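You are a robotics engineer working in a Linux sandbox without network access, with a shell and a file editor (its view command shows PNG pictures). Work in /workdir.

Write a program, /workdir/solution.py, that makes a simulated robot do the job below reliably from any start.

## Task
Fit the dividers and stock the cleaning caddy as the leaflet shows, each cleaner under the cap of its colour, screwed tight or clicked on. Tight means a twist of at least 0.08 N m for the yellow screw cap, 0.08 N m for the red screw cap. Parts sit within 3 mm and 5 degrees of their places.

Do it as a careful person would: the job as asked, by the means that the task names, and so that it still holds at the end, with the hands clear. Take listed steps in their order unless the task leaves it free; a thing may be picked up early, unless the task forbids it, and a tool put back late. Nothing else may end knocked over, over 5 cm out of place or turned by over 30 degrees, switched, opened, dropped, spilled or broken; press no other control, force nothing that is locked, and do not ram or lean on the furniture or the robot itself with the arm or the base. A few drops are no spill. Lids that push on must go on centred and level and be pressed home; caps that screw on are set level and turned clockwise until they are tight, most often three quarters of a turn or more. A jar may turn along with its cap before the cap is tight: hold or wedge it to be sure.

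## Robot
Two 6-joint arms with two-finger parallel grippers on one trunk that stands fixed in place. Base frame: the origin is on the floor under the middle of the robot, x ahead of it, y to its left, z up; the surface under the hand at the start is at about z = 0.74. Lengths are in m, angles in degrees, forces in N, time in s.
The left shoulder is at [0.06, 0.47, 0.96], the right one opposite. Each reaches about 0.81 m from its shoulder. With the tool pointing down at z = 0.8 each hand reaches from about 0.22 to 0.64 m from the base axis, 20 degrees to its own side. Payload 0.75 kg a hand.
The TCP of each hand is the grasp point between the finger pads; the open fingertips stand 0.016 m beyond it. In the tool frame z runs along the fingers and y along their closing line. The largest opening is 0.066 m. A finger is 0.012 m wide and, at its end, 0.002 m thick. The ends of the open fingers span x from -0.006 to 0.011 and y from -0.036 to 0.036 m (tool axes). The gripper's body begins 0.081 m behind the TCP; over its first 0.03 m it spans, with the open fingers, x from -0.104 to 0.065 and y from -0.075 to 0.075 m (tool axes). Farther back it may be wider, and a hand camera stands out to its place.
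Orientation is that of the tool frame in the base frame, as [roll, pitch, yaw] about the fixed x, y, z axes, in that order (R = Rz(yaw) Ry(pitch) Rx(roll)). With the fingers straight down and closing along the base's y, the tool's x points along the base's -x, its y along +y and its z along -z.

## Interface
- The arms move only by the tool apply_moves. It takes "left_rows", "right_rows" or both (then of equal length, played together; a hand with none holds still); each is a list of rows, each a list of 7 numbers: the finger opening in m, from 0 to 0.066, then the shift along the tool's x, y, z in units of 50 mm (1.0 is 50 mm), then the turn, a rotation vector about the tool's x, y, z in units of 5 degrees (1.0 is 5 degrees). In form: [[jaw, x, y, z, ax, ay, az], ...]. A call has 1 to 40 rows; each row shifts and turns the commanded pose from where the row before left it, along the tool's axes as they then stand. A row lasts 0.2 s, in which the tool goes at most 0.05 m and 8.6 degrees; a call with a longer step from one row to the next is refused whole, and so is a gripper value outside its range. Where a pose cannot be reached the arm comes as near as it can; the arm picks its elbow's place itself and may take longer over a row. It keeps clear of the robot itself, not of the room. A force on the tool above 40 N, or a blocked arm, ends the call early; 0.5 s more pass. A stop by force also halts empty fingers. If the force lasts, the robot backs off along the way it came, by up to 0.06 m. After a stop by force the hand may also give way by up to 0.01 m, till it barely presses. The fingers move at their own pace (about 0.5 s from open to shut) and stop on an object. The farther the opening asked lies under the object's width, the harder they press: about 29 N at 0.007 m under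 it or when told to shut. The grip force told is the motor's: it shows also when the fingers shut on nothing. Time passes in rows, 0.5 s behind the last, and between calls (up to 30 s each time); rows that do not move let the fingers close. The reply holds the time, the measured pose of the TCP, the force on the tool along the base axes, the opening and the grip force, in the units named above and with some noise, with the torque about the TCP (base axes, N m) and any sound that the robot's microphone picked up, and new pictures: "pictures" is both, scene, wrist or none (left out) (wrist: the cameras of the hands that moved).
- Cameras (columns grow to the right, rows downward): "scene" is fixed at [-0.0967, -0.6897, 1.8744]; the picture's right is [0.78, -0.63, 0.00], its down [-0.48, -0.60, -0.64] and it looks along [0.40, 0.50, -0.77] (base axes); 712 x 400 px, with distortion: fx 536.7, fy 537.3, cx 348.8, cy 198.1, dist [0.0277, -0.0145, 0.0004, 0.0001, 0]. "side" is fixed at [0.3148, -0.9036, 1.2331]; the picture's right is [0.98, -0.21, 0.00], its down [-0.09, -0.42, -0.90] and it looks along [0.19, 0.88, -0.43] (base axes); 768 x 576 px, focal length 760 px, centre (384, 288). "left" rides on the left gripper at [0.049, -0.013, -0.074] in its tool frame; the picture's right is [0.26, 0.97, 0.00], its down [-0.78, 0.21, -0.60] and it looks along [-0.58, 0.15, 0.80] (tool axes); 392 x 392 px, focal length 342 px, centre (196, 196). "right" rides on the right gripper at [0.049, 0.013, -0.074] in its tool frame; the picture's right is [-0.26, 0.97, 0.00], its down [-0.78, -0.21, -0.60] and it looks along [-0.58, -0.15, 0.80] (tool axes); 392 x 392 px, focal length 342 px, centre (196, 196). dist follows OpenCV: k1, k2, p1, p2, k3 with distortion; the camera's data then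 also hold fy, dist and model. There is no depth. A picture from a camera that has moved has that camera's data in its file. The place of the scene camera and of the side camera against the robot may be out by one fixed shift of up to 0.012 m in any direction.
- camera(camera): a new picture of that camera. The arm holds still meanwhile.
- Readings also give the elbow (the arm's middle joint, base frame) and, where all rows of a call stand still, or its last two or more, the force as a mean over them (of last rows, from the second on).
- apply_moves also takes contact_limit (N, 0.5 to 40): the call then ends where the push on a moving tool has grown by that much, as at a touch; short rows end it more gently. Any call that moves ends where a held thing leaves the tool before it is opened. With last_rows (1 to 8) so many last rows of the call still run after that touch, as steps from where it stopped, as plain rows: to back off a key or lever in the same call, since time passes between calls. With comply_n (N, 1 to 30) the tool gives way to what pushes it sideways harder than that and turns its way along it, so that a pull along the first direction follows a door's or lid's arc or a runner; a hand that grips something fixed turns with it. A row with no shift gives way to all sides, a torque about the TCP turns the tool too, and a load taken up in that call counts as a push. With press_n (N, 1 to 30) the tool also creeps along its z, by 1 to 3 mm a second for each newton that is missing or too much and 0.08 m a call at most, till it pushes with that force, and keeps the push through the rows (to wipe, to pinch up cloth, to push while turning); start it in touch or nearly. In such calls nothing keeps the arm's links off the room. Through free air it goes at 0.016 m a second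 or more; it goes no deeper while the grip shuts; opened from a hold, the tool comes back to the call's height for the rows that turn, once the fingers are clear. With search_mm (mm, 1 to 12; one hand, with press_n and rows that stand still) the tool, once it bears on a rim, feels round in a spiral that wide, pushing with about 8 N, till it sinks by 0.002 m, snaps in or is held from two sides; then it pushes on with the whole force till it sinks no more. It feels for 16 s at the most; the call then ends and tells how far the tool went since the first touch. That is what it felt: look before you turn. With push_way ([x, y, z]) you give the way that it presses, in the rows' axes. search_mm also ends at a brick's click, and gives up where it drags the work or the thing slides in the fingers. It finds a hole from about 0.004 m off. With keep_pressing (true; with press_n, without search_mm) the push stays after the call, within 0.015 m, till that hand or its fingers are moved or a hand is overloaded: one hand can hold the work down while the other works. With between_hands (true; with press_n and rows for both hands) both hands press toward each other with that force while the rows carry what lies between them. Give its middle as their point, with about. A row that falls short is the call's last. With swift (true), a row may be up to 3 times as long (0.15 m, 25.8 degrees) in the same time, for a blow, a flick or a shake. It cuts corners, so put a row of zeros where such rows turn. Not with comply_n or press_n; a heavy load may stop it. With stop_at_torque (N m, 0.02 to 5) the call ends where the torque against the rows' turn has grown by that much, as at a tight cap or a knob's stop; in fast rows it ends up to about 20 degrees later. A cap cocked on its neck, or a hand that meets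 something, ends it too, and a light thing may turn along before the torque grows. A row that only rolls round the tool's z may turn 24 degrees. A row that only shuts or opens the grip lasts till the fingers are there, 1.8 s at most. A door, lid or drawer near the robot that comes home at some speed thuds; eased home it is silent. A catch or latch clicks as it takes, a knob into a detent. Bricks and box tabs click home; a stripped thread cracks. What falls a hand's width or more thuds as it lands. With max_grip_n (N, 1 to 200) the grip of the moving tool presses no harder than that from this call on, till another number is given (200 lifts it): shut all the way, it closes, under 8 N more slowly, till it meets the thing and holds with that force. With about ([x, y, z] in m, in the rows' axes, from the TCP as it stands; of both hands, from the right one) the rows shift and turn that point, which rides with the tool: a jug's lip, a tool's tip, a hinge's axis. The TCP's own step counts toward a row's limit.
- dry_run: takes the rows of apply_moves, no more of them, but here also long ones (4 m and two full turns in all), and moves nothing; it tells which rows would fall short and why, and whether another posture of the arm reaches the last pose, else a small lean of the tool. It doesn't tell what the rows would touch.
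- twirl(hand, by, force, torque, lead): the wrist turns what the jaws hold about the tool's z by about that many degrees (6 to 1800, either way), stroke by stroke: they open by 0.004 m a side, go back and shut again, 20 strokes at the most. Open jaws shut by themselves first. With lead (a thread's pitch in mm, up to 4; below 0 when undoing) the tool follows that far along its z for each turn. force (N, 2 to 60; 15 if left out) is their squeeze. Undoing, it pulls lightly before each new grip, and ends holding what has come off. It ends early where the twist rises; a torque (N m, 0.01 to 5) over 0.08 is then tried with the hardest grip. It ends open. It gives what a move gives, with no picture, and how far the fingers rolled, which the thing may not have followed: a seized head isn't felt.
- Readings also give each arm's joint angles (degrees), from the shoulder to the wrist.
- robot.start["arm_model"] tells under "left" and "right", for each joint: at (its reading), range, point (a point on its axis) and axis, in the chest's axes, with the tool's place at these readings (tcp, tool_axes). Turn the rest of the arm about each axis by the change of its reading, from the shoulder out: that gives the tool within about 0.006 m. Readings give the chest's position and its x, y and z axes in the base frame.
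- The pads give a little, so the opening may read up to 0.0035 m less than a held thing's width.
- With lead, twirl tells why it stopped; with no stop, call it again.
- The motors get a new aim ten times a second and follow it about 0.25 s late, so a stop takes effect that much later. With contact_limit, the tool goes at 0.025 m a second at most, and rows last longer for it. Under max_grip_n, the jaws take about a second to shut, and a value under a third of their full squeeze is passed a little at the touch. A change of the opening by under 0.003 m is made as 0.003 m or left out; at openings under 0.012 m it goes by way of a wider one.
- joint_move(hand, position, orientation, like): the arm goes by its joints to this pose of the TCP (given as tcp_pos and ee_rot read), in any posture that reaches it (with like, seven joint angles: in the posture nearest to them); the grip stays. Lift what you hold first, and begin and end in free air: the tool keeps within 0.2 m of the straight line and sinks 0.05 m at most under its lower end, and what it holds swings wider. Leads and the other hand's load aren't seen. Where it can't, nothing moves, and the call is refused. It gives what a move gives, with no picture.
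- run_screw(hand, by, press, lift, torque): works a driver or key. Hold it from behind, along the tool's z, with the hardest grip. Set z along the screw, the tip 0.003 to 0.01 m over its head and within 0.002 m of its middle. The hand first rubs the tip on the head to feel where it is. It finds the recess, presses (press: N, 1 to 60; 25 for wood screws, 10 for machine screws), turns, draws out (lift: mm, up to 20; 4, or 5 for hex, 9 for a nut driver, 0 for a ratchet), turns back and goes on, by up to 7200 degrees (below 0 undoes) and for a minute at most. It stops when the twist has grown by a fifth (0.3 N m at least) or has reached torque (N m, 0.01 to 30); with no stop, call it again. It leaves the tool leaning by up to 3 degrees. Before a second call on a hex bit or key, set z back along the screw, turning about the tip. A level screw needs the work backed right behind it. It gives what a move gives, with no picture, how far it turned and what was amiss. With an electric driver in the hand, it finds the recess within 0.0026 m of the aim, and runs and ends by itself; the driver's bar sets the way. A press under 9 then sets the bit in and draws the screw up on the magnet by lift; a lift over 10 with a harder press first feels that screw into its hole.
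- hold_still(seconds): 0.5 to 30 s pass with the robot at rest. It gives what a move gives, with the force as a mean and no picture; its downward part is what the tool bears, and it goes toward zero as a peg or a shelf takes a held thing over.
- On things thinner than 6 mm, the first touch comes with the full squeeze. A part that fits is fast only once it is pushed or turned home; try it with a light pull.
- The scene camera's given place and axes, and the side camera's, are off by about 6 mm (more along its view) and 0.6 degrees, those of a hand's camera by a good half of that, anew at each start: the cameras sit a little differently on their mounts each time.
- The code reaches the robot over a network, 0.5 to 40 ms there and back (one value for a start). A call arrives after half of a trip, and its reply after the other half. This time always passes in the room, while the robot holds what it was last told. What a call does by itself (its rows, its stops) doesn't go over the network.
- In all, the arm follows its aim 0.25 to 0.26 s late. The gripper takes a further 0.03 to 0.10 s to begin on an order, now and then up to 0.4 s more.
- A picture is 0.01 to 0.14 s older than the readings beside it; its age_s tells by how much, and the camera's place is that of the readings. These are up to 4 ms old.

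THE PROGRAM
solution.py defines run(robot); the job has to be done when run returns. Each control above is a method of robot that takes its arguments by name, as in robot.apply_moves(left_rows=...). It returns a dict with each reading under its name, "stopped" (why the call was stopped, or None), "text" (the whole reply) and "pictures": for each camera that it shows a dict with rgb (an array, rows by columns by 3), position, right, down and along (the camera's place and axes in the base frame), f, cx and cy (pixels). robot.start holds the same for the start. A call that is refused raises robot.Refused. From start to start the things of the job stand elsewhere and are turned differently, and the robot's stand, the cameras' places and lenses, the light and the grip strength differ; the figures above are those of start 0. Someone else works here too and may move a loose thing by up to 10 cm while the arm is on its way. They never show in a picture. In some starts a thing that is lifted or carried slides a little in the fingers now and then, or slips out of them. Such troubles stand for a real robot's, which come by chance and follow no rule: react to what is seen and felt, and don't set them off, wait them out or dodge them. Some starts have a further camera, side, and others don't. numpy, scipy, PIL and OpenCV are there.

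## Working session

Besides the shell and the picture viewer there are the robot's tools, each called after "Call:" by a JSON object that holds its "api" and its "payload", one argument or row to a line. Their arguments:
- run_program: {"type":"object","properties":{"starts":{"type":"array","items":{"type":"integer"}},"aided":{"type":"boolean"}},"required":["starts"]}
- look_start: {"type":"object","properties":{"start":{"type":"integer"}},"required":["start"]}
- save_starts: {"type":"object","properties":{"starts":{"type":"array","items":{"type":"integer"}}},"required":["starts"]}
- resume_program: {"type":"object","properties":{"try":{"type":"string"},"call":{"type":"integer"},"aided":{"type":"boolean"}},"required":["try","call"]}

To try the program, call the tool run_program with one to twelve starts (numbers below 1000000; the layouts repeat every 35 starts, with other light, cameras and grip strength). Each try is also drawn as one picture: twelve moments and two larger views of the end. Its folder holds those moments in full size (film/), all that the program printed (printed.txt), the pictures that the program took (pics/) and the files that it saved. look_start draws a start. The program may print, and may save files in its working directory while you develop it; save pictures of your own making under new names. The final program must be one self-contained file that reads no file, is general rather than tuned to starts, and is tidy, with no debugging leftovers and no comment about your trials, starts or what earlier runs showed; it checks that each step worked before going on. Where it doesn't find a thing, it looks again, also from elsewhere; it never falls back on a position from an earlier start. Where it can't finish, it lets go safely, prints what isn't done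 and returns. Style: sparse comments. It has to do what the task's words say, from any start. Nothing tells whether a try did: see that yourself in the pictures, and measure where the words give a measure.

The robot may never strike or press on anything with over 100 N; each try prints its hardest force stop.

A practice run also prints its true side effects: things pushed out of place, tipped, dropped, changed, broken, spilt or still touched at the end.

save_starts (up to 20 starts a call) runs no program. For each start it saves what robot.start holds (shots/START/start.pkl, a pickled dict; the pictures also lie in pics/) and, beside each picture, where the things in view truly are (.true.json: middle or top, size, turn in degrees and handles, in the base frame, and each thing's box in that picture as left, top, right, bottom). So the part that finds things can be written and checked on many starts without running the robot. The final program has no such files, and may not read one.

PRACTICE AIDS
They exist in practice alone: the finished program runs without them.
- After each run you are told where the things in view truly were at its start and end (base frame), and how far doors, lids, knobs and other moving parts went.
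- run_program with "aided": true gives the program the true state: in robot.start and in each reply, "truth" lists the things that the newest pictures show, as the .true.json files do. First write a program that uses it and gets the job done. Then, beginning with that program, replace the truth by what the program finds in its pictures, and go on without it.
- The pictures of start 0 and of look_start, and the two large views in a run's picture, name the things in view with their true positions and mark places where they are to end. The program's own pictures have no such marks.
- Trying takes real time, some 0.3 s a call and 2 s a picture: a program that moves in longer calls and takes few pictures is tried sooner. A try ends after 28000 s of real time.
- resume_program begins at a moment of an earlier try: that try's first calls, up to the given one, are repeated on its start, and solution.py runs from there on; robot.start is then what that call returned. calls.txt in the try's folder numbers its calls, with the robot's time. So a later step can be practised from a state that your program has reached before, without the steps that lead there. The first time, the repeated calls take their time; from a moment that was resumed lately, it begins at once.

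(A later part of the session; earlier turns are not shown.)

```bash
cd /workdir && cat src/jj_retrieve.py
```

```text
View = namedtuple("View", "pic camera rays depths votes")
MEETING = np.array([0.42, -0.03, 0.93])


def covered(view, divider, middles, axes):
    """For each of many poses of a divider, which of a view's rays meet it before anything else."""
    half = np.float32([*divider.half, divider.height / 2])[:, None]
    back = np.float32(axes).transpose(0, 2, 1)
    slope = 1 / (back @ view.rays.T + 1e-12)
    cross, slab = back @ np.float32(middles - view.camera[:3, 3])[..., None] * slope, half * np.abs(slope)
    return (cross - slab).max(1) < np.minimum((cross + slab).min(1), view.depths)


def lowest(divider, middles, axes):
    return middles[..., 2] - np.abs(axes[..., 2, :]) @ [*divider.half, divider.height / 2]


def tipped(divider, pose, angle):
    return pose @ frame(divider.middle, about(0, angle)) @ frame(-divider.middle)


class Retrieving(Placing):
    """Getting a divider back that has slipped out and may have fallen over."""

    def view(self, arm, dividers):
        """Rays in and around a picture's teal, each with a vote on whether it meets one of these dividers."""
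        pic, names = self.shoot(arm), [divider.name for divider in dividers]
        self.observe(arm, pic, [thing for thing in self.known() if thing not in dividers], [self.caddy])
        C, teal = arm.camera.where(), ramp(pic.paint["teal"], 0.15, 0.6)
        uv = np.argwhere(cv2.dilate(np.uint8(cv2.blur(teal, (5, 5)) > 0.7), np.ones((31, 31))))[:, ::-1]
        uv = np.random.default_rng(0).permutation(uv)[:3000]
        pieces = [piece for piece in self.pieces(C) if piece[0] not in names]
        which, depths = cast(pieces, pic.rays(uv))
        votes = (teal - (1 - teal) * (1 - 0.7 * pic.paint["none"]))[uv[:, 1], uv[:, 0]]
        votes[np.array([piece[1].paint for piece in pieces] + ["none"])[which] == "teal"] = 0
        return View(pic, C, np.float32(pic.rays(uv) @ C[:3, :3].T), np.float32(depths + 4 * MM), votes)

    def carve(self, views, start, rounds):
        """Move the first divider freely, and the others with their tray, until they cover the teal best."""
        (divider, *racked), rng = start, np.random.default_rng(0)
        sigmas = np.r_[np.array([15, 10, 10, 5, 5]) * MM, np.array([15, 6, 6, 1.5]) * DEG]
        mean, scatter = np.zeros(9), np.eye(9)
        for _ in range(rounds):
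            draws = mean + np.vstack([np.zeros(9), rng.normal(size=(160, 9))]) @ scatter.T
            steps = draws * sigmas
            middles = carry(start[divider], divider.middle + steps[:, :3])
            axes = start[divider][:3, :3] @ Rotation.from_rotvec(steps[:, 5:8]).as_matrix()
            shifts, turns = np.insert(steps[:, 3:5], 2, 0, 1), Rotation.from_rotvec(steps[:, 8:] * UP).as_matrix()
            poses = [(divider, middles, axes)] + [
                (other, carry(start[other], other.middle) + shifts, turns @ start[other][:3, :3]) for other in racked]
            scores = sum(np.any([covered(view, *pose) for pose in poses], 0) @ view.votes for view in views)
            scores /= sum(np.maximum(view.votes, 0).sum() for view in views) + 1
            if divider.parent is None:  # it rests on something
                foot = lowest(divider, middles, axes) - TABLE
                scores -= 10 * np.maximum(0, -foot) + 2 * np.maximum(0, foot - 0.018)
            order = np.argsort(-scores)
            moves = draws[order[:24]] - mean
            mean, scatter = mean + moves.mean(0), np.linalg.cholesky(moves.T @ moves / 32 + 0.2 * scatter @ scatter.T)
        return scores[order[0]], {each: frame(p[order[0]], R[order[0]]) @ frame(-each.middle) for each, p, R in poses}

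    def rough_places(self, views, divider, racked):
        """Where a divider was last, and where the views show teal that the other dividers do not account for."""
        yield divider.where()
        points = np.zeros((0, 2))
        for view in views:
            spare = (view.votes > 0.5) & (view.rays[:, 2] < -0.3)
            for other in racked:
                spare &= ~covered(view, other, other.centre()[None], other.pose[None, :3, :3])[0]
            drop = (TABLE + 0.025 - view.camera[2, 3]) / view.rays[spare, 2:]
            points = np.vstack([points, view.camera[:2, 3] + view.rays[spare, :2] * drop])
        if len(points) > 50 and divider.parent is None:
            points = points[np.argsort(np.linalg.norm(points - np.median(points, 0), axis=1))[:len(points) * 9 // 10]]
            along = np.linalg.eigh(np.cov(points.T))[1][:, 1]
            yield standing(*points.mean(0), TABLE, np.arctan2(along[1], along[0]))

    def best_carving(self, views, divider, racked):
        """Try many leans, at first on few rays and with mild penalties."""
        few = [View(*view[:2], view.rays[::4], view.depths[::4], np.maximum(view.votes[::4], -0.4)) for view in views]
        starts = [{divider: tipped(divider, place, lean * DEG), **{other: other.pose for other in racked}}
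                  for place in self.rough_places(views, divider, racked) for lean in range(-60, 91, 30)]
        rough = sorted((self.carve(few, start, 12) for start in starts), key=lambda found: -found[0])
        return max((self.carve(views, poses, 20) for _, poses in rough[:3]), key=lambda found: found[0])[1]

    def slot_mark(self, views, divider, pose):
        """How much a divider's slots stand out from its face, if it has this pose."""
        slots, heights = ((-34.5, 34.5), (34, 39, 44, 49)) if divider is self.dividers[0] else ((0,), (7, 12, 17, 22))
        marks = [0.1]
        for view, x, z in product(views, slots, heights):
            Q = carry(inv(view.camera) @ pose, MM * np.array(block(x + np.arange(-10, 11), (0,), (z,))))
            uv, distance = view.pic.project(Q), np.linalg.norm(Q, axis=1)
            facing = abs(pose[:3, 1] @ view.camera[:3, :3] @ Q[10]) / distance[10]
            depths = cast(self.pieces(view.camera, divider), Q / distance[:, None])[1]
            if facing > 0.3 and (view.pic.inside(uv) & (depths > distance)).all():
                colour = sample(view.pic.colour, uv[None])[0]
                face = np.median(colour, 0)
                marks.append(np.linalg.norm(colour[5:-5] - face, axis=1).max() / (norm(face) + 10))
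        print('   slot marks',np.array(marks))  # dbg
        return np.median(marks)

    def locate(self, arm, divider):
        """Work out from several sides how a divider lies or is held; its borders are lost among the other teal."""
        racked, views = [] if divider.parent else self.racked(), []
        for turn in (40, 0, -35, -70):
            target, arm.jaw = divider.centre(), OPEN
            places = self.vantages(arm, target, self.bearing(arm, target) + turn * DEG, 0, 0.29, 60)
            self.travel(arm, self.first_clear(arm, places, [self.other(arm).where()]))
            views.append(self.view(arm, [divider, *racked]))
        for each, pose in self.best_carving(views, divider, racked).items():
            if each in racked[:1]:
                self.rack.pose = pose @ inv(each.pose) @ self.rack.pose
            holder = each.parent
            each.put(inv(arm.where()) @ pose, spread(2, 2, 1.5, 1.5), arm)
            each.hand_to(holder)
        T = divider.where()
        votes = np.concatenate([v.votes[covered(v, divider, divider.centre()[None], T[None, :3, :3])[0]] for v in views])
        print('   located',divider.centre()/MM,'up',T[:3,2],'along',T[:3,0],len(votes),votes.sum(),np.abs(votes).sum()); tr(self,'divider')  # dbg
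        if votes.sum() < max(100, 0.6 * np.abs(votes).sum()):
            raise Trouble(f"the {divider.name} cannot be made out")
        standing_up = divider.parent is None and abs(T[2, 2]) > 0.5
        if T[2, 2] < 0 if standing_up else (self.slot_mark(views, divider, tipped(divider, T, np.pi))
                                            > self.slot_mark(views, divider, T)):
            divider.pose = tipped(divider, divider.pose, np.pi)
            print('   flipped')  # dbg

    @staticmethod
    def edge_grips(divider):
        """Ways to pinch a lying divider from edge to edge, with the fingertips just level with it."""
        T = divider.where()
        floor = min(TABLE + TRAY, lowest(divider, divider.centre(), T[:3, :3]) - 1.5 * MM)
        spots = [end * x for end in (1, -1) for x in np.arange(divider.half[0] - 0.012, 0.04, -0.009)]
        for x, yaw, lean, roll in product(spots, (0, np.pi), range(0, 31, 6), range(-44, 45, 4)):
            edges = carry(T, [(x, 0, 0), (x, 0, divider.height)])
            R = pointing(np.arctan2(T[1, 0], T[0, 0]) + yaw, lean * DEG, roll * DEG)
            skewed, width, depth = np.abs((edges[1] - edges[0]) @ R)
            tool = frame(edges.mean(0) - R @ (TIP - UP * depth / 2), R)
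            bite = min(6 * MM, carry(tool, TIP)[2] - OPEN / 2 * abs(R[2, 1]) - floor)
            if bite > 0 and depth < 0.6 * width:
                cost = 0.3 * lean + (0.3 * abs(x) + depth + 3 * skewed - 5 * bite) / MM + 30
                yield Grip(cost, inv(T) @ tool, divider.middle + (x, 0, 0), width, OPEN)

    def pick_up(self, arm, divider, grip):
        """Lift a divider by a grip that will not do for fitting it."""
        tool = self.reach_for(arm, divider, grip)
        self.move(arm, self.leaned(arm, tool @ frame(9 * MM * UP), tool[:3, 3]), pace=0.003, free=False)
        self.jaws(arm, 0, max_grip_n=200)
        if arm.width < MM:
            self.failed.append(grip.tool)
            raise Trouble(f"the fingers missed the {divider.name}")
        divider.origin = divider.where()
        divider.hand_to(arm)
        arm.held, arm.gripped, divider.seat = divider, 0, None  # it may swing round and still be held
        self.move(arm, self.drawn_in(arm, raised(arm.where(), 0.06)), pace=SLOW)

    def offers(self, giver):
        """Poses in free air at which a hand can hold its load out to the other."""
        for x, yaw, lean, roll in product((0, -0.06), range(-180, 180, 20), (0, 20, 40, -20), range(-60, 61, 15)):
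            R = pointing(yaw * DEG, lean * DEG, roll * DEG)
            T = frame(MEETING + (x, 0, -x) - R @ carry(giver.held.pose, giver.held.middle), R)
            if giver.joints(T, 8 * DEG) is not None:
                yield T

    def meeting(self, giver):
        """The giver's pose, and the taker's grip and place, for which the two hands slant the least."""
        divider, taker, grips = giver.held, self.other(giver), []
        for grip in self.grips(taker, divider):
            points = carry(divider.pose @ grip.tool, hand_skin(grip.opening)) if abs(grip.tool[2, 1]) < DEG else ()
            if len(points) and min(solid.distance(points) for solid in finger_shapes(OPEN, False) + GRIPPER) > 0.02:
                grips += self.placings(taker, divider, grip, self.places(divider), DIVIDER_RISE, 0.01)[:1]
        options = [(grip.cost + max(tilt(T), tilt(T @ divider.pose @ grip.tool)) / DEG, T, grip, place)
                   for T in self.offers(giver) for _, grip, place in grips]
        for _, T, grip, place in sorted(options, key=lambda option: option[0]):
            tool = T @ divider.pose @ grip.tool
            hover = self.backed(divider, tool, STAND_OFF)
            if (all(taker.joints(P, 8 * DEG) is not None for P in (tool, hover))
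                    and min(self.clearance(giver, T), self.clearance(taker, tool)) > 0.03
                    and self.apart(taker, hover, self.bones(giver, T)) > 0.035):
                print('   meeting',tilt(T)/DEG,tilt(tool)/DEG,grip.point/MM,giver.joints(T)/DEG,taker.joints(tool)/DEG)  # dbg
                return T, grip, place
        raise Trouble(f"the hands cannot pass the {divider.name}")

    def hand_over(self, giver):
        """Pass a divider to the other hand, which takes it by its top."""
        divider, taker = giver.held, self.other(giver)
        self.travel(giver, min(self.offers(giver), key=lambda T: 4 * tilt(T) + norm(giver.joints(T) - giver.q)))
        self.locate(taker, divider)
        offer, grip, place = self.meeting(giver)
        self.travel(giver, offer)
        divider.loosen(spread(4, 4, 1, 1))
        self.look(taker, [divider])
        try:
            self.grasp(taker, divider, grip)
            giver.held, divider.seat = None, inv(self.caddy.where()) @ place
        finally:
            free = taker if giver.held else giver
            self.jaws(free, free.width + 0.02)
            self.move(free, self.drawn_in(free, self.backed(divider, free.where(), STAND_OFF)), pace=SLOW)
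            self.jaws(free, OPEN)

    def comb(self, arm, divider):
        """Run the fingers along a standing divider, to push aside one that leans on it."""
        T = divider.where()
        end = np.sign((arm.shoulder - T[:3, 3]) @ T[:3, 0])
        R, arm.jaw = pointing(np.pi * (end > 0), 20 * DEG), 0.014
        start, stop = (T @ gripping(0, MM * np.array([end * x, 0, 31]), R, 0, 0).tool for x in (98, 28))
        start, stop = (self.leaned(arm, tool, tool[:3, 3]) for tool in (start, stop))
        self.travel(arm, self.drawn_in(arm, raised(start, 0.06)))
        self.look(arm, [divider])
        self.move(arm, start, stop, pace=SLOW, free=False)
        self.back_off(arm, 0.06)

    def retrieve(self, divider):
        """Get a hand on a fallen divider; if its twin is easier to take, the two change roles."""
        twins = [divider] if divider is self.dividers[0] else self.loose(self.dividers[1:])
        for _ in range(4):
            self.locate(self.left, divider)
            if self.seated(divider):
                return
            flat, spare = tilt(divider.where()) > 60 * DEG, self.tray.corners()[:, 0].min() - self.caddy.corners()[:, 0].max()
            far = norm((divider.centre() - self.left.shoulder)[:2]) > 0.61
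            if flat and far and spare > 0.016 and self.dividers[2] in self.racked():  # for a more upright pinch
                print('   slide',spare)  # dbg
                self.slide_tray(np.array([0.004 - min(spare, 0.035), 0, 0]))
                continue
            for twin, arm in product(twins, self.arms):
                choice = self.easiest(arm, twin, self.grips(arm, twin), self.places(divider), 0.04, DIVIDER_RISE)
                if choice:
                    print('   direct',twin.name,arm.name,choice[0].cost,choice[0].point/MM)  # dbg
                    divider.pose, twin.pose, twin.fallen = twin.pose, divider.pose, True
                    divider.seat = inv(self.caddy.where()) @ choice[1]
                    return self.pick(arm, divider, choice[0], 0.04)
            for arm in self.arms:
                choice = self.easiest(arm, divider, self.edge_grips(divider), [], 0.02, 0)
                if choice:
                    print('   pinch',arm.name,choice[0].cost,choice[0].point/MM,choice[0].width)  # dbg
                    return self.pick_up(arm, divider, choice[0])
            if flat or not self.racked():
                break
            print('   comb')  # dbg
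            self.comb(self.left, self.racked()[0])
        raise Trouble(f"no grip on the {divider.name} is in reach")
```

```bash
cd /workdir && cat src/l_job.py
```

```text
BENCH = standing(0.3, 0.03, TABLE, -np.pi / 2)
ATTEMPTS = 9


class Job(Capping):
    """The leaflet's steps, each checked and tried again if need be."""

    tray_place = None

    def hand_for(self, thing):
        return self.left if thing in self.caps + self.dividers else self.right

    def at_bench(self, slack):
        off = gap(self.caddy.where(), BENCH)
        return self.caddy.parent is None and norm(off[:2]) < 0.012 * slack and abs(off[5]) < 6 * DEG * slack

    def fetch_caddy(self, caddy):
        """Bring the caddy to where both hands reach it upright, its label to the front."""
        arm, eye = self.right, self.left
        for _ in range(4):
            if self.at_bench(1):
                return
            if arm.held is None:
                turn = wrap(heading(BENCH) - heading(caddy.where()))
                places = [(200 * f, standing(*BENCH[:3, 3] + (0.05 * f, -0.1 * f, 0), heading(BENCH) - f * turn))
                          for f in (0, 0.3, 0.6, 1)]
                grip, caddy.seat = self.choose(arm, caddy, places, 0.03, 0.03)
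                self.travel(eye, self.home(eye))
                self.pick(arm, caddy, grip, 0.03)
            place, routes = caddy.seat, []
            for x, y, lift in product((0.34, 0.38, 0.3), (-0.04, -0.09, 0.02), (0.03, 0.05)):
                vias = [standing(x, y, TABLE + lift, heading(T)) for T in (caddy.where(), place)]
                path = self.route(arm, [self.holding(arm, T) for T in vias + [raised(place, lift)]], STEADY)
                if path:
                    routes.append((min(0.01, *(self.clearance(arm, arm.reached(q)) for q in path)), path))
            if not routes:
                raise Trouble("the caddy has no way to go")
            print('   caddy room',max(r[0] for r in routes))  # dbg
            self.follow({arm: max(routes, key=lambda route: route[0])[1]})
            if eye.held is None:
                self.post(arm, caddy, caddy.centre(), [self.holding(arm, place), arm.where()])
            self.look(eye, [caddy])
            self.move(arm, self.holding(arm, raised(place, 0.008)), pace=SLOW)
            self.look(eye, [caddy])
            self.move(arm, self.holding(arm, place), pace=0.005, free=False)
            self.let_go(arm, None)
            self.stand(caddy, TABLE, spread(3, 0.2, 0.1, 2))
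            self.watch(caddy)
        raise Trouble("the caddy is not at the work place")

    def bring_in_reach(self, divider):
        """Draw the tray nearer if a slanted grip would jam a divider in its clips; slide it back for the last."""
        arm, last = self.left, self.dividers[2]
        upright = [grip.tool for grip in self.grips(arm, divider) if abs(grip.tool[2, 1]) < 10 * DEG]
        for _ in range(3):
            T, beyond = divider.where(), 0
            away = T[:3, 1] * (1, 1, 0) * np.sign((T[:3, 3] - arm.shoulder) @ T[:3, 1])
            while beyond < 0.1 and all(arm.joints(frame(-beyond * away) @ T @ G, 3 * DEG) is None for G in upright):
                beyond += 0.003
            drawn = (self.tray_place - last.centre()) @ away
            if divider is not last and beyond > 0.01:
                self.slide_tray(-(0.7 * beyond + 0.008) * away)
            elif divider is last and drawn > 0.035:
                self.slide_tray((drawn - 0.02) * away)
            else:
                return

    def lead_in(self, divider):
        """Dip one end into its guide, clear of the wall, and slide it up to the wall so that the other end clears."""
        end, seat = np.sign(inv(divider.pose)[0, 3]) or 1, self.caddy.where() @ divider.seat
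        poses = [frame((end * along, 0, height), about(1, end * dip / divider.half[0]))
                 for height, along, dip in MM * np.array([(72, -3.5, 6), (58, -3.5, 6), (58, 2, 6), (47, 2.5, 3)])]
        return [self.holding(divider.parent, seat @ pose) for pose in poses]

    def fit_divider(self, divider):
        if divider.fallen and divider.parent is None:
            self.retrieve(divider)
        elif divider.origin is None:
            self.bring_in_reach(divider)
        if divider.parent in self.arms and divider.seat is None:
            self.hand_over(divider.parent)
        if not self.seated(divider):
            arm = divider.parent if divider.parent in self.arms else self.left
            self.take(arm, divider, 0.04, DIVIDER_RISE)
            self.bring(arm, DIVIDER_RISE)
            self.line_up(arm, 0.072, 1.8 * MM)
            for height, way in ((0.042, self.lead_in(divider)), (0.022, ()), (0.004, ())):
                self.move(arm, *way, self.over(arm, height), pace=0.004, free=False)
                self.caddy.loosen(spread(2 if way else 1, 0, 0, 0.7))
                divider.slide(0.25)
                self.watch(divider)
                print('   off',self.off(divider,divider.seat)/U)  # dbg
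                off = self.off(divider, divider.seat)
                if off[2] > max(height, 0.022) + 0.01 or norm(off[3:5]) > 3.5 * DEG:
                    raise Trouble(f"the {divider.name} does not go down")
            self.let_go(arm, self.caddy)
            divider.put(divider.seat, spread(1, 2.5, 1.2, 0.7), self.caddy)
            self.watch(divider)
            print('   END off',self.off(divider,divider.seat)/U)  # dbg
            if not self.seated(divider):
                raise Trouble(f"the {divider.name} is not down in its place")
        divider.put(self.seats(divider)[0][1], spread(0.4, 0.3, 0.4, 0.2), self.caddy)
        divider.fast = True

    def off_cell(self, cleaner):
        return self.off(cleaner, self.seats(cleaner)[0][1])

    def in_cell(self, cleaner):
        off = self.off_cell(cleaner)
        return cleaner.parent not in self.arms and norm(off[:2]) < 0.015 and off[2] < 0.01

    def centred(self, cleaner, within):
        off = self.off_cell(cleaner)
        print('   END off',cleaner.name,off/U)  # dbg
        return self.in_cell(cleaner) and norm(off[:2]) < within and abs(off[5]) < within / MM * 1.5 * DEG

    def stock(self, cleaner):
        arm = self.right
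        if not self.in_cell(cleaner):
            self.take(arm, cleaner, 0.03, 0.075)
            self.bring(arm, 0.075)
            cleaner.slide(0.4)
            self.watch(cleaner)
            self.bring(arm, 0.075)
            self.line_up(arm, 0.073, 3 * MM)
            for height, pace in ((0.04, 0.005), (0.007, SLOW)):
                self.move(arm, self.over(arm, height), pace=pace, free=False)
                self.caddy.loosen(spread(1, 0, 0, 0.5))
                print('   in',self.off(cleaner,cleaner.seat)/U)  # dbg
                if self.off(cleaner, cleaner.seat)[2] > height + 0.01:
                    raise Trouble(f"the {cleaner.name} does not go down")
            self.set_down(arm)
        self.centred(cleaner, MM)  # dbg
        if not self.in_cell(cleaner):
            raise Trouble(f"the {cleaner.name} is not in its cell")
        cleaner.hand_to(self.caddy)

    def centre(self, cleaner):
        """Lift a closed cleaner a little by its cap, and stand it square in the middle of its cell."""
        tries, lead = 0, np.zeros(3)
        while not self.centred(cleaner, (1.6 + 0.12 * tries) * MM):
            if tries == 4:
                raise Trouble(f"the {cleaner.name} is not in the middle of its cell")
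            if tries:  # aim off by a part of the last miss
                miss = self.off_cell(cleaner)[:3] @ self.caddy.where()[:3, :3] * (1, 1, 0)
                lead -= np.clip(0.4 * miss, -1.5 * MM, 1.5 * MM)
            self.take(self.left, cleaner, 0.007, 0.007)
            cleaner.seat = frame(lead) @ cleaner.seat
            self.bring(self.left, 0.007)
            self.set_down(self.left)
            tries += 1

    def inspect(self, caddy):
        """Measure the stocked caddy from four sides, and put right what the fingers have nudged."""
        closed = [cleaner for cleaner, cap in zip(self.cleaners, self.caps) if cap.fast]
        for k in range(4):
            self.stand(caddy, TABLE, spread(3, 0.2, 0.02, 2))
            for cleaner in closed:
                self.stand(cleaner, CADDY_FLOOR, spread(2, 0.3, 0.02, 2))
                self.fasten(self.cap_on(cleaner))
            found = set()
            for arm, turn in product(self.arms, (35, -35)):
                target = carry(caddy.where(), (0.03 * arm.side, 0, 0.08))
                self.travel(arm, self.vantage(arm, target, self.bearing(arm, target) + turn * DEG, -10 * DEG, 0.27))
                found |= {thing for thing, share in self.look(arm, [caddy, *self.caps]).items() if share > GOOD_FIT}
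            for thing in [caddy, *closed]:
                if not found & {thing, self.cap_on(thing)}:
                    raise Trouble(f"the {thing.name} is not seen where it should be")
            astray = [cleaner for cleaner in closed if not self.centred(cleaner, (1.75 + 0.15 * k) * MM)]
            if not astray:
                return
            for cleaner in astray:
                self.centre(cleaner)
        raise Trouble("not every cleaner stays in the middle of its cell")

    def after_slip(self, arm):
        """An open cleaner may still hang by its neck; any other load is taken to stand below the fingers."""
        thing = arm.held
        if thing in self.cleaners and not self.cap_on(thing) and arm.width > 5 * MM:
            slid = thing.height - 0.007 - carry(inv(thing.pose), TIP)[2]
            thing.pose, arm.gripped = thing.pose @ frame(-slid * UP), arm.width
            thing.slide(1)
            if thing.where()[2, 3] > TABLE + TRAY + 0.012:
                return
        print(f"the {thing.name} slipped out")
        arm.held, thing.fallen = None, thing in self.dividers
        thing.hand_to(None)
        self.stand(thing, TABLE if thing is self.caddy else TABLE + TRAY, spread(10, 2, 0.2, 10))

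    def come_clear(self):
        """Let go of what has slipped or was missed, and raise both hands."""
        for arm in self.arms:
            if arm.slipped():
                self.after_slip(arm)
        for arm in self.arms:
            if arm.held is None:
                self.jaws(arm, arm.width + 0.011)
            self.back_off(arm, 0.03 if arm.where()[2, 3] > 0.88 else 0.06)
            if arm.held is None:
                self.jaws(arm, OPEN)

    def free_hand(self, arm):
        (self.hand_over if arm.held.fallen else self.put_back)(arm)

    def recover(self, thing, afresh):
        """Find the thing and its host again; afresh, a held thing gets a new grip, and a divider may have fallen."""
        self.come_clear()
        if afresh:
            if thing in self.dividers and thing.parent not in self.arms:
                thing.fallen = True
                thing.hand_to(None)
            for arm in [arm for arm in self.arms if arm.held]:
                self.free_hand(arm)
            for arm in self.arms:
                self.belief.fade(arm.slots[:12], 1, ARM_ERRORS / 3)
        for lost in dict.fromkeys([self.caddy, self.host(thing), thing]):
            if not any(map(lost.rides_on, self.arms)) and not (self.cap_on(lost) if lost.parent else lost.fallen):
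                self.seek(self.hand_for(lost), lost)
        if thing is not self.caddy and not self.at_bench(4) and not any(map(self.in_cell, self.cleaners)):
            if self.right.held not in (None, self.caddy):
                self.free_hand(self.right)
            self.fetch_caddy(self.caddy)

    def attempt(self, step, thing):
        self.sides, self.failed = [], []
        for k in range(ATTEMPTS):
            try:
                if k:
                    self.recover(thing, afresh=k % 3 == 0)
                step(thing)
                return True
            except (Trouble, np.linalg.LinAlgError) as trouble:
                print(f"trouble: {trouble}")
                tr(self,thing.name.split()[0])  # dbg
        return False

    def prepare(self, _):
        self.survey()
        for thing in self.things:
            if thing.pose is None:
                self.seek(self.hand_for(thing), thing)
        self.find_label()
        self.tray_place = self.dividers[2].centre()

    def steps(self):
        """What to do, with what, how it is called, and whether the later steps depend on it."""
        yield self.prepare, self.caddy, "find the things", True
        yield self.fetch_caddy, self.caddy, "bring the caddy to the work place", True
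        for divider in self.dividers:
            yield self.fit_divider, divider, f"fit the {divider.name}", True
        for cleaner in self.cleaners:
            yield self.stock, cleaner, f"stock the {cleaner.name}", True
        for cleaner, cap in zip(self.cleaners, self.caps):
            yield self.screw_on if cap.kind == "screw cap" else self.click_on, cap, f"close the {cleaner.name}", False
            if cap.fast:
                yield self.centre, cleaner, f"centre the {cleaner.name}", False
        yield self.inspect, self.caddy, "check the stocked caddy", False

    def empty_hands(self):
        self.come_clear()
        for arm in self.arms:
            with suppress(Trouble):
                if arm.held and not arm.held.fallen:
                    self.put_back(arm)
            if arm.held:
                down = [arm.jaw, *(arm.where()[:3, :3].T @ -UP * 0.1).tolist(), 0, 0, 0]
                self.call("apply_moves", **{arm.name + "_rows": [down] * 40}, contact_limit=15)
                arm.aim = arm.read
                self.release(arm, None)
                self.back_off(arm, 0.08)

    def work(self):
        """Go through the steps and take the hands away; returns what is left undone."""
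        undone, stuck = [], False
        for step, thing, name, needed in self.steps():
            if stuck:
                undone.append(name)
            elif not self.attempt(step, thing):
                undone.append(name)
                try:
                    self.empty_hands()
                    stuck = needed
                except Trouble:
                    stuck = True
        for arm in self.arms:
            try:
                self.travel(arm, self.home(arm))
            except Trouble:
                undone.append(f"take the {arm.name} hand away")
        return undone


def run(robot):
    undone = Job(robot).work()
    print("not done: " + "; ".join(undone) if undone else "the caddy is stocked")
```

```bash
cd /workdir && cat x6.py devrun.py g.sh s.sh; ls runs | tail -12; ls runs/044_start4011 | head -40
```

```text
# test of the retrieval: the dev program opens the fingers on each divider once, then only the dividers are fitted
import builtins
_out=sys.stdout
def say(*a): print(*a);print(*a,file=_out)
_follow,_attempt=Job.follow,Job.attempt
PLAN={}
def follow(s,paths,free=True):
    arm=s.left;d=arm.held
    if d in s.dividers and arm in paths and PLAN.get(d) and arm.width<0.01:
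        kind,rng=PLAN[d],s.rng
        if kind=='travel': PLAN[d]='now';return _follow(s,paths,free)
        PLAN[d]=None;path=paths[arm]
        if kind=='now': _follow(s,{arm:path[:rng.integers(1,9)]},free)
        else:
            _follow(s,paths,free)
            for _ in range(30):
                G=nudge(arm.where(),np.r_[rng.uniform(-.016,.008),rng.uniform(-.005,.005),rng.uniform(-.008,.005),0,rng.uniform(-.12,.12),rng.uniform(-.06,.06)])
                if arm.joints(G) is not None: s.move(arm,G);break
        s.robot.apply_moves(left_rows=[[0.045,0,0,0,0,0,0]]*3);s.jaws(arm,0);raise Trouble('TEST drop '+kind)
    _follow(s,paths,free)
def attempt(s,step,thing):
    ok=_attempt(s,step,thing)
    if thing in s.dividers or not ok: say('===',thing.name,ok,'call',s.robot.n)
    return ok
_locate=Job.locate
def locate(s,arm,d):
    checkpoint(s,'%03d'%s.robot.n);_locate(s,arm,d);checkpoint(s,'%03d'%s.robot.n)
Job.follow,Job.attempt,Job.locate=follow,attempt,locate
def run(robot):
    sys.stdout=open('full.txt','w');instrument(Job);job=Job(Logged(robot));job.rng=rng=np.random.default_rng(int(abs(robot.start['left_tcp_pos'][0])*1e4))
    for d in job.dividers: PLAN[d]='lift' if rng.random()<0.65 else 'travel'
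    try:
        for step,thing,_,_ in list(job.steps())[:5]:
            if not job.attempt(step,thing): job.empty_hands();break
        for arm in job.arms: job.travel(arm,job.home(arm))
        judge(job)
    finally:
        dump(job);sys.stdout.close();sys.stdout=_out
        for l in open('full.txt'):
            if l.startswith(('trouble','   direct','   pinch','   slide','   comb','   drag','   meeting')): print(l.strip()[:70])
import pickle,time,os,sys
from PIL import Image,ImageDraw
np.set_printoptions(suppress=True,linewidth=200,formatter={'float':lambda x:'%6.2f'%x})
U=np.repeat([MM,DEG],3)
_src=open('/workdir/lib.py').read();exec(_src[_src.index('def tname'):_src.index('class _U')])
class Logged:
    def __init__(s,robot,n=0): s.robot=robot;s.start=robot.start;s.Refused=robot.Refused;s.n=n;s.L=[('start',{},robot.start)];s.last=robot.start;s.truth={};s.note(robot.start)
    def note(s,r):
        s.last=r
    def __getattr__(s,name):
        def f(**kw):
            r=getattr(s.robot,name)(**kw);s.n+=1;s.L.append((name,kw,r));s.note(r)
            odd=[l for l in r['text'].split('\n') if l and not l.startswith(('left_','right_','chest','t:')) and 'joints allow' not in l and not(name=='camera' and 'png' in l)]
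            if name!='camera':
                odd=[l for l in odd if not l.startswith(('stops so far','stopped:'))]
                hs=[h for h in('left','right') if h+'_rows' in kw or kw.get('hand')==h]
                print(f"[{s.n}] {r['t']:.0f}s",name if name!='apply_moves' else max(len(kw.get(h+'_rows',())) for h in hs),{k:v for k,v in kw.items() if 'rows' not in k and name!='joint_move' and k!='max_grip_n'} or '',*[f"{h[0]} {r[h+'_tcp_pos']} w{r[h+'_grip_width']} g{r[h+'_grasp_force']} F{r[h+'_contact_force']}" for h in hs],r['stopped'] or '',odd or '')
            return r
        return f
def instrument(cls):
    obs,mv=cls.observe,cls.move
    def observe(s,arm,pic,things,focus):
        sh=obs(s,arm,pic,things,focus);print(f'   [{s.robot.n}] {arm.name} sees',' '.join(f"{t.name.replace(' ','_')[:10]}:{v:.2f}" for t,v in sh.items()))
        if SAVE:
            im=overlay(s,arm,pic,1.25);ImageDraw.Draw(im).text((3,3),f'{s.robot.n} {arm.name}',fill=(255,0,0));os.makedirs('ov',exist_ok=True);im.save(f'ov/{s.robot.n:03d}{arm.name[0]}.jpg',quality=90)
        return sh
    def move(s,arm,*goals,**kw):
        mv(s,arm,*goals,**kw);print('        miss',gap(goals[-1],arm.where())/U,'sag',arm.sag/DEG)
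    cls.observe,cls.move=observe,move
SAVE=True
class _P(pickle.Pickler):
    def persistent_id(s,o):
        if isinstance(o,type) and globals().get(o.__name__) is o and o.__module__==_P.__module__: return o.__name__
        if isinstance(o,Logged): return 'None'
class _U(pickle.Unpickler):
    def persistent_load(s,n): return globals().get(n)
def checkpoint(job,tag):
    _P(open(f'ck_{tag}.pkl','wb')).dump((job.robot.n,job));print('=== checkpoint',tag,'call',job.robot.n)
def restore(robot,path):
    n,job=_U(open('/workdir/runs/'+path,'rb')).load();job.robot=Logged(robot,n);return job
def dump(job):
    for k in range(0,len(job.robot.L),60): pickle.dump(job.robot.L[k:k+60],open('log_%04d.pkl'%k,'wb'))
def tr(job,*names):
    if 'truth' not in job.robot.start: return
    r=job.robot.robot.camera(camera='scene');job.robot.n+=1;job.robot.L.append(('camera',{},r))
    for t in r.get('truth',()):
        if any(n in t['name'] for n in names): print('      TRUE',*[v if k in('name','centre') else f'{k}={v}' for k,v in t.items() if k not in('box','size','handles')])

def judge(job):
    if 'truth' not in job.robot.start: return
    T={}
    for c in('scene','left','right'):
        r=job.robot.robot.camera(camera=c);job.robot.n+=1;job.robot.L.append(('camera',{},r))
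        for t in r.get('truth',()): T[(t['name'],tuple(t['centre']))]=t
    c=[t for t in T.values() if 'caddy' in t['name']][0];F=standing(*c['centre'][:2],TABLE,c['yaw']*DEG)
    print('JUDGE caddy',c['centre'],c['yaw'],'est',job.caddy.centre(),heading(job.caddy.where())/DEG)
    for t in T.values():
        p=carry(inv(F),t['centre'])/MM
        if norm(p[:2])<130 and t is not c: print('JUDGE  %-18s'%t['name'],p,'yaw',int(wrap(t['yaw']-c['yaw'],360)),'tilt',t['tilt'],'foot',round((t['foot_top_z'][0]-TABLE)/MM))
#!/bin/bash
grep -E "^===.*False|trouble|slipped|meet|heard|stopped|UNDONE|Error|${2:-xxxx}" $(ls runs/$1*/full.txt 2>/dev/null || ls runs/$1*/printed.txt) | cut -c1-${3:-200}
#!/bin/bash
# s.sh RUN from to [width]
awk -v a=$2 -v b=$3 'match($0,/^ *\[[0-9]+\]/){s=substr($0,RSTART,RLENGTH);gsub(/[^0-9]/,"",s);n=s+0} n>=a&&n<=b' $(ls runs/$1*/full.txt 2>/dev/null || ls runs/$1*/printed.txt) | grep -v "^        miss\|joint_move" | sed 's/  */ /g' | cut -c1-${4:-170}
041_start4004
042_start2001
042_start3038
043_start4004
043_start4005
043_start4006
043_start4007
044_start4005
044_start4008
044_start4009
044_start4011
044_start4012
calls.txt
ck_054.pkl
ck_063.pkl
ck_078.pkl
ck_087.pkl
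ck_095.pkl
ck_104.pkl
ck_161.pkl
ck_170.pkl
ck_222.pkl
ck_231.pkl
ck_257.pkl
ck_266.pkl
ck_283.pkl
ck_292.pkl
ck_309.pkl
ck_318.pkl
ck_333.pkl
ck_342.pkl
ck_357.pkl
ck_366.pkl
ck_381.pkl
ck_390.pkl
film
film.png
full.txt
log_0000.pkl
log_0060.pkl
log_0120.pkl
log_0180.pkl
log_0240.pkl
log_0300.pkl
log_0360.pkl
ov
pics
printed.txt
solution.py
```

```bash
cd /workdir && grep -nE "trouble|pinch|direct|comb|slide|located|flipped|DROP|drop|slipped|stop" runs/044_start4011/full.txt | cut -c1-220 | tail -70
```

```text
67:trouble: TEST drop lift
69:the long divider slipped out
91:   located [671.31 178.80 760.94] up [  1.00   0.01   0.04] along [ -0.01   1.00  -0.01] 4133 3755.0957 3800.3267
97:   flipped
99:   slide 0.03096870925366163
133:   located [646.95 182.71 760.90] up [ -1.00  -0.05  -0.06] along [ -0.05   1.00  -0.00] 4115 3689.524 3762.462
141:   pinch left 27.152070441389526 [ 70.80   0.00  27.95] 0.05589935292871276
163:   located [418.64 -30.15 931.68] up [ -0.98  -0.18   0.03] along [ -0.16   0.93   0.32] 4143 3530.5474 3752.8691
243:trouble: TEST drop now
246:the short divider 1 slipped out
268:   located [596.52 186.44 773.53] up [ -0.09  -0.01   1.00] along [ -0.08   1.00   0.00] 2412 1792.1265 2146.4521
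273:   direct short divider 1 left 2.16 [ 18.00   0.00  45.00]
340:trouble: TEST drop lift
343:the short divider 2 slipped out
365:   located [550.81 165.91 762.31] up [  0.99  -0.10   0.10] along [  0.10   0.99   0.00] 6056 5514.2485 5593.4707
372:   pinch left 15.178144236909388 [-44.40   0.00  27.95] 0.05587165236135795
389:[242] 363s 32  l [0.5179, 0.1398, 0.8015] w0.0157 g0.0 F[-4.7, 2.8, -1.0] stopped in row 7 (left hand): the force on the tool passed its limit at 40 N (the readings are from after the stop); the commanded pose is now
390:trouble: stopped on the way: stopped in row 7 (left hand): the force on the tool passed its limit at 40 N (the readings are from after the stop); the commanded pose is now the measured one
394:trouble: the short divider 2 has slipped
397:the short divider 2 slipped out
423:   located [560.78 163.03 767.79] up [  0.88   0.07  -0.47] along [ -0.10   0.99  -0.03] 4103 3729.1555 4008.707
430:   pinch left 26.716888949512665 [ 44.40   0.00  27.95] 0.05537497781262597
437:trouble: the fingers do not come down around the short divider 2
464:   located [559.56 161.83 763.20] up [  0.87   0.08  -0.49] along [ -0.10   1.00  -0.01] 5224 5039.413 5134.82
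471:   pinch left 41.01511359830204 [ 44.40   0.00  27.95] 0.0533620003662545
478:trouble: the fingers do not come down around the short divider 2
504:   located [558.69 161.28 761.92] up [ -0.86  -0.08   0.51] along [ -0.10   1.00  -0.01] 5153 5017.9795 5080.1357
509:   pinch left 82.30238063862545 [ 44.40   0.00  27.95] 0.052982006296665676
516:trouble: the fingers do not come down around the short divider 2
540:   located [558.38 160.92 761.32] up [ -0.86  -0.08   0.51] along [ -0.10   1.00  -0.00] 5070 4906.869 4982.875
545:   pinch left 83.3184817739747 [ 44.40   0.00  27.95] 0.05300119105240874
552:trouble: the fingers do not come down around the short divider 2
576:   located [558.34 160.43 761.04] up [ -0.86  -0.08   0.51] along [ -0.10   1.00   0.00] 5160 5003.961 5076.2686
581:   pinch left 113.49039955933824 [ 44.40   0.00  27.95] 0.05296274642064261
588:trouble: the fingers do not come down around the short divider 2
612:   located [558.22 160.40 760.84] up [  0.86   0.08  -0.51] along [ -0.10   1.00  -0.00] 5181 4972.454 5087.988
616:   flipped
618:   pinch left 113.89965807619456 [ 44.40   0.00  27.95] 0.05298004706833329
625:trouble: the fingers do not come down around the short divider 2
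```

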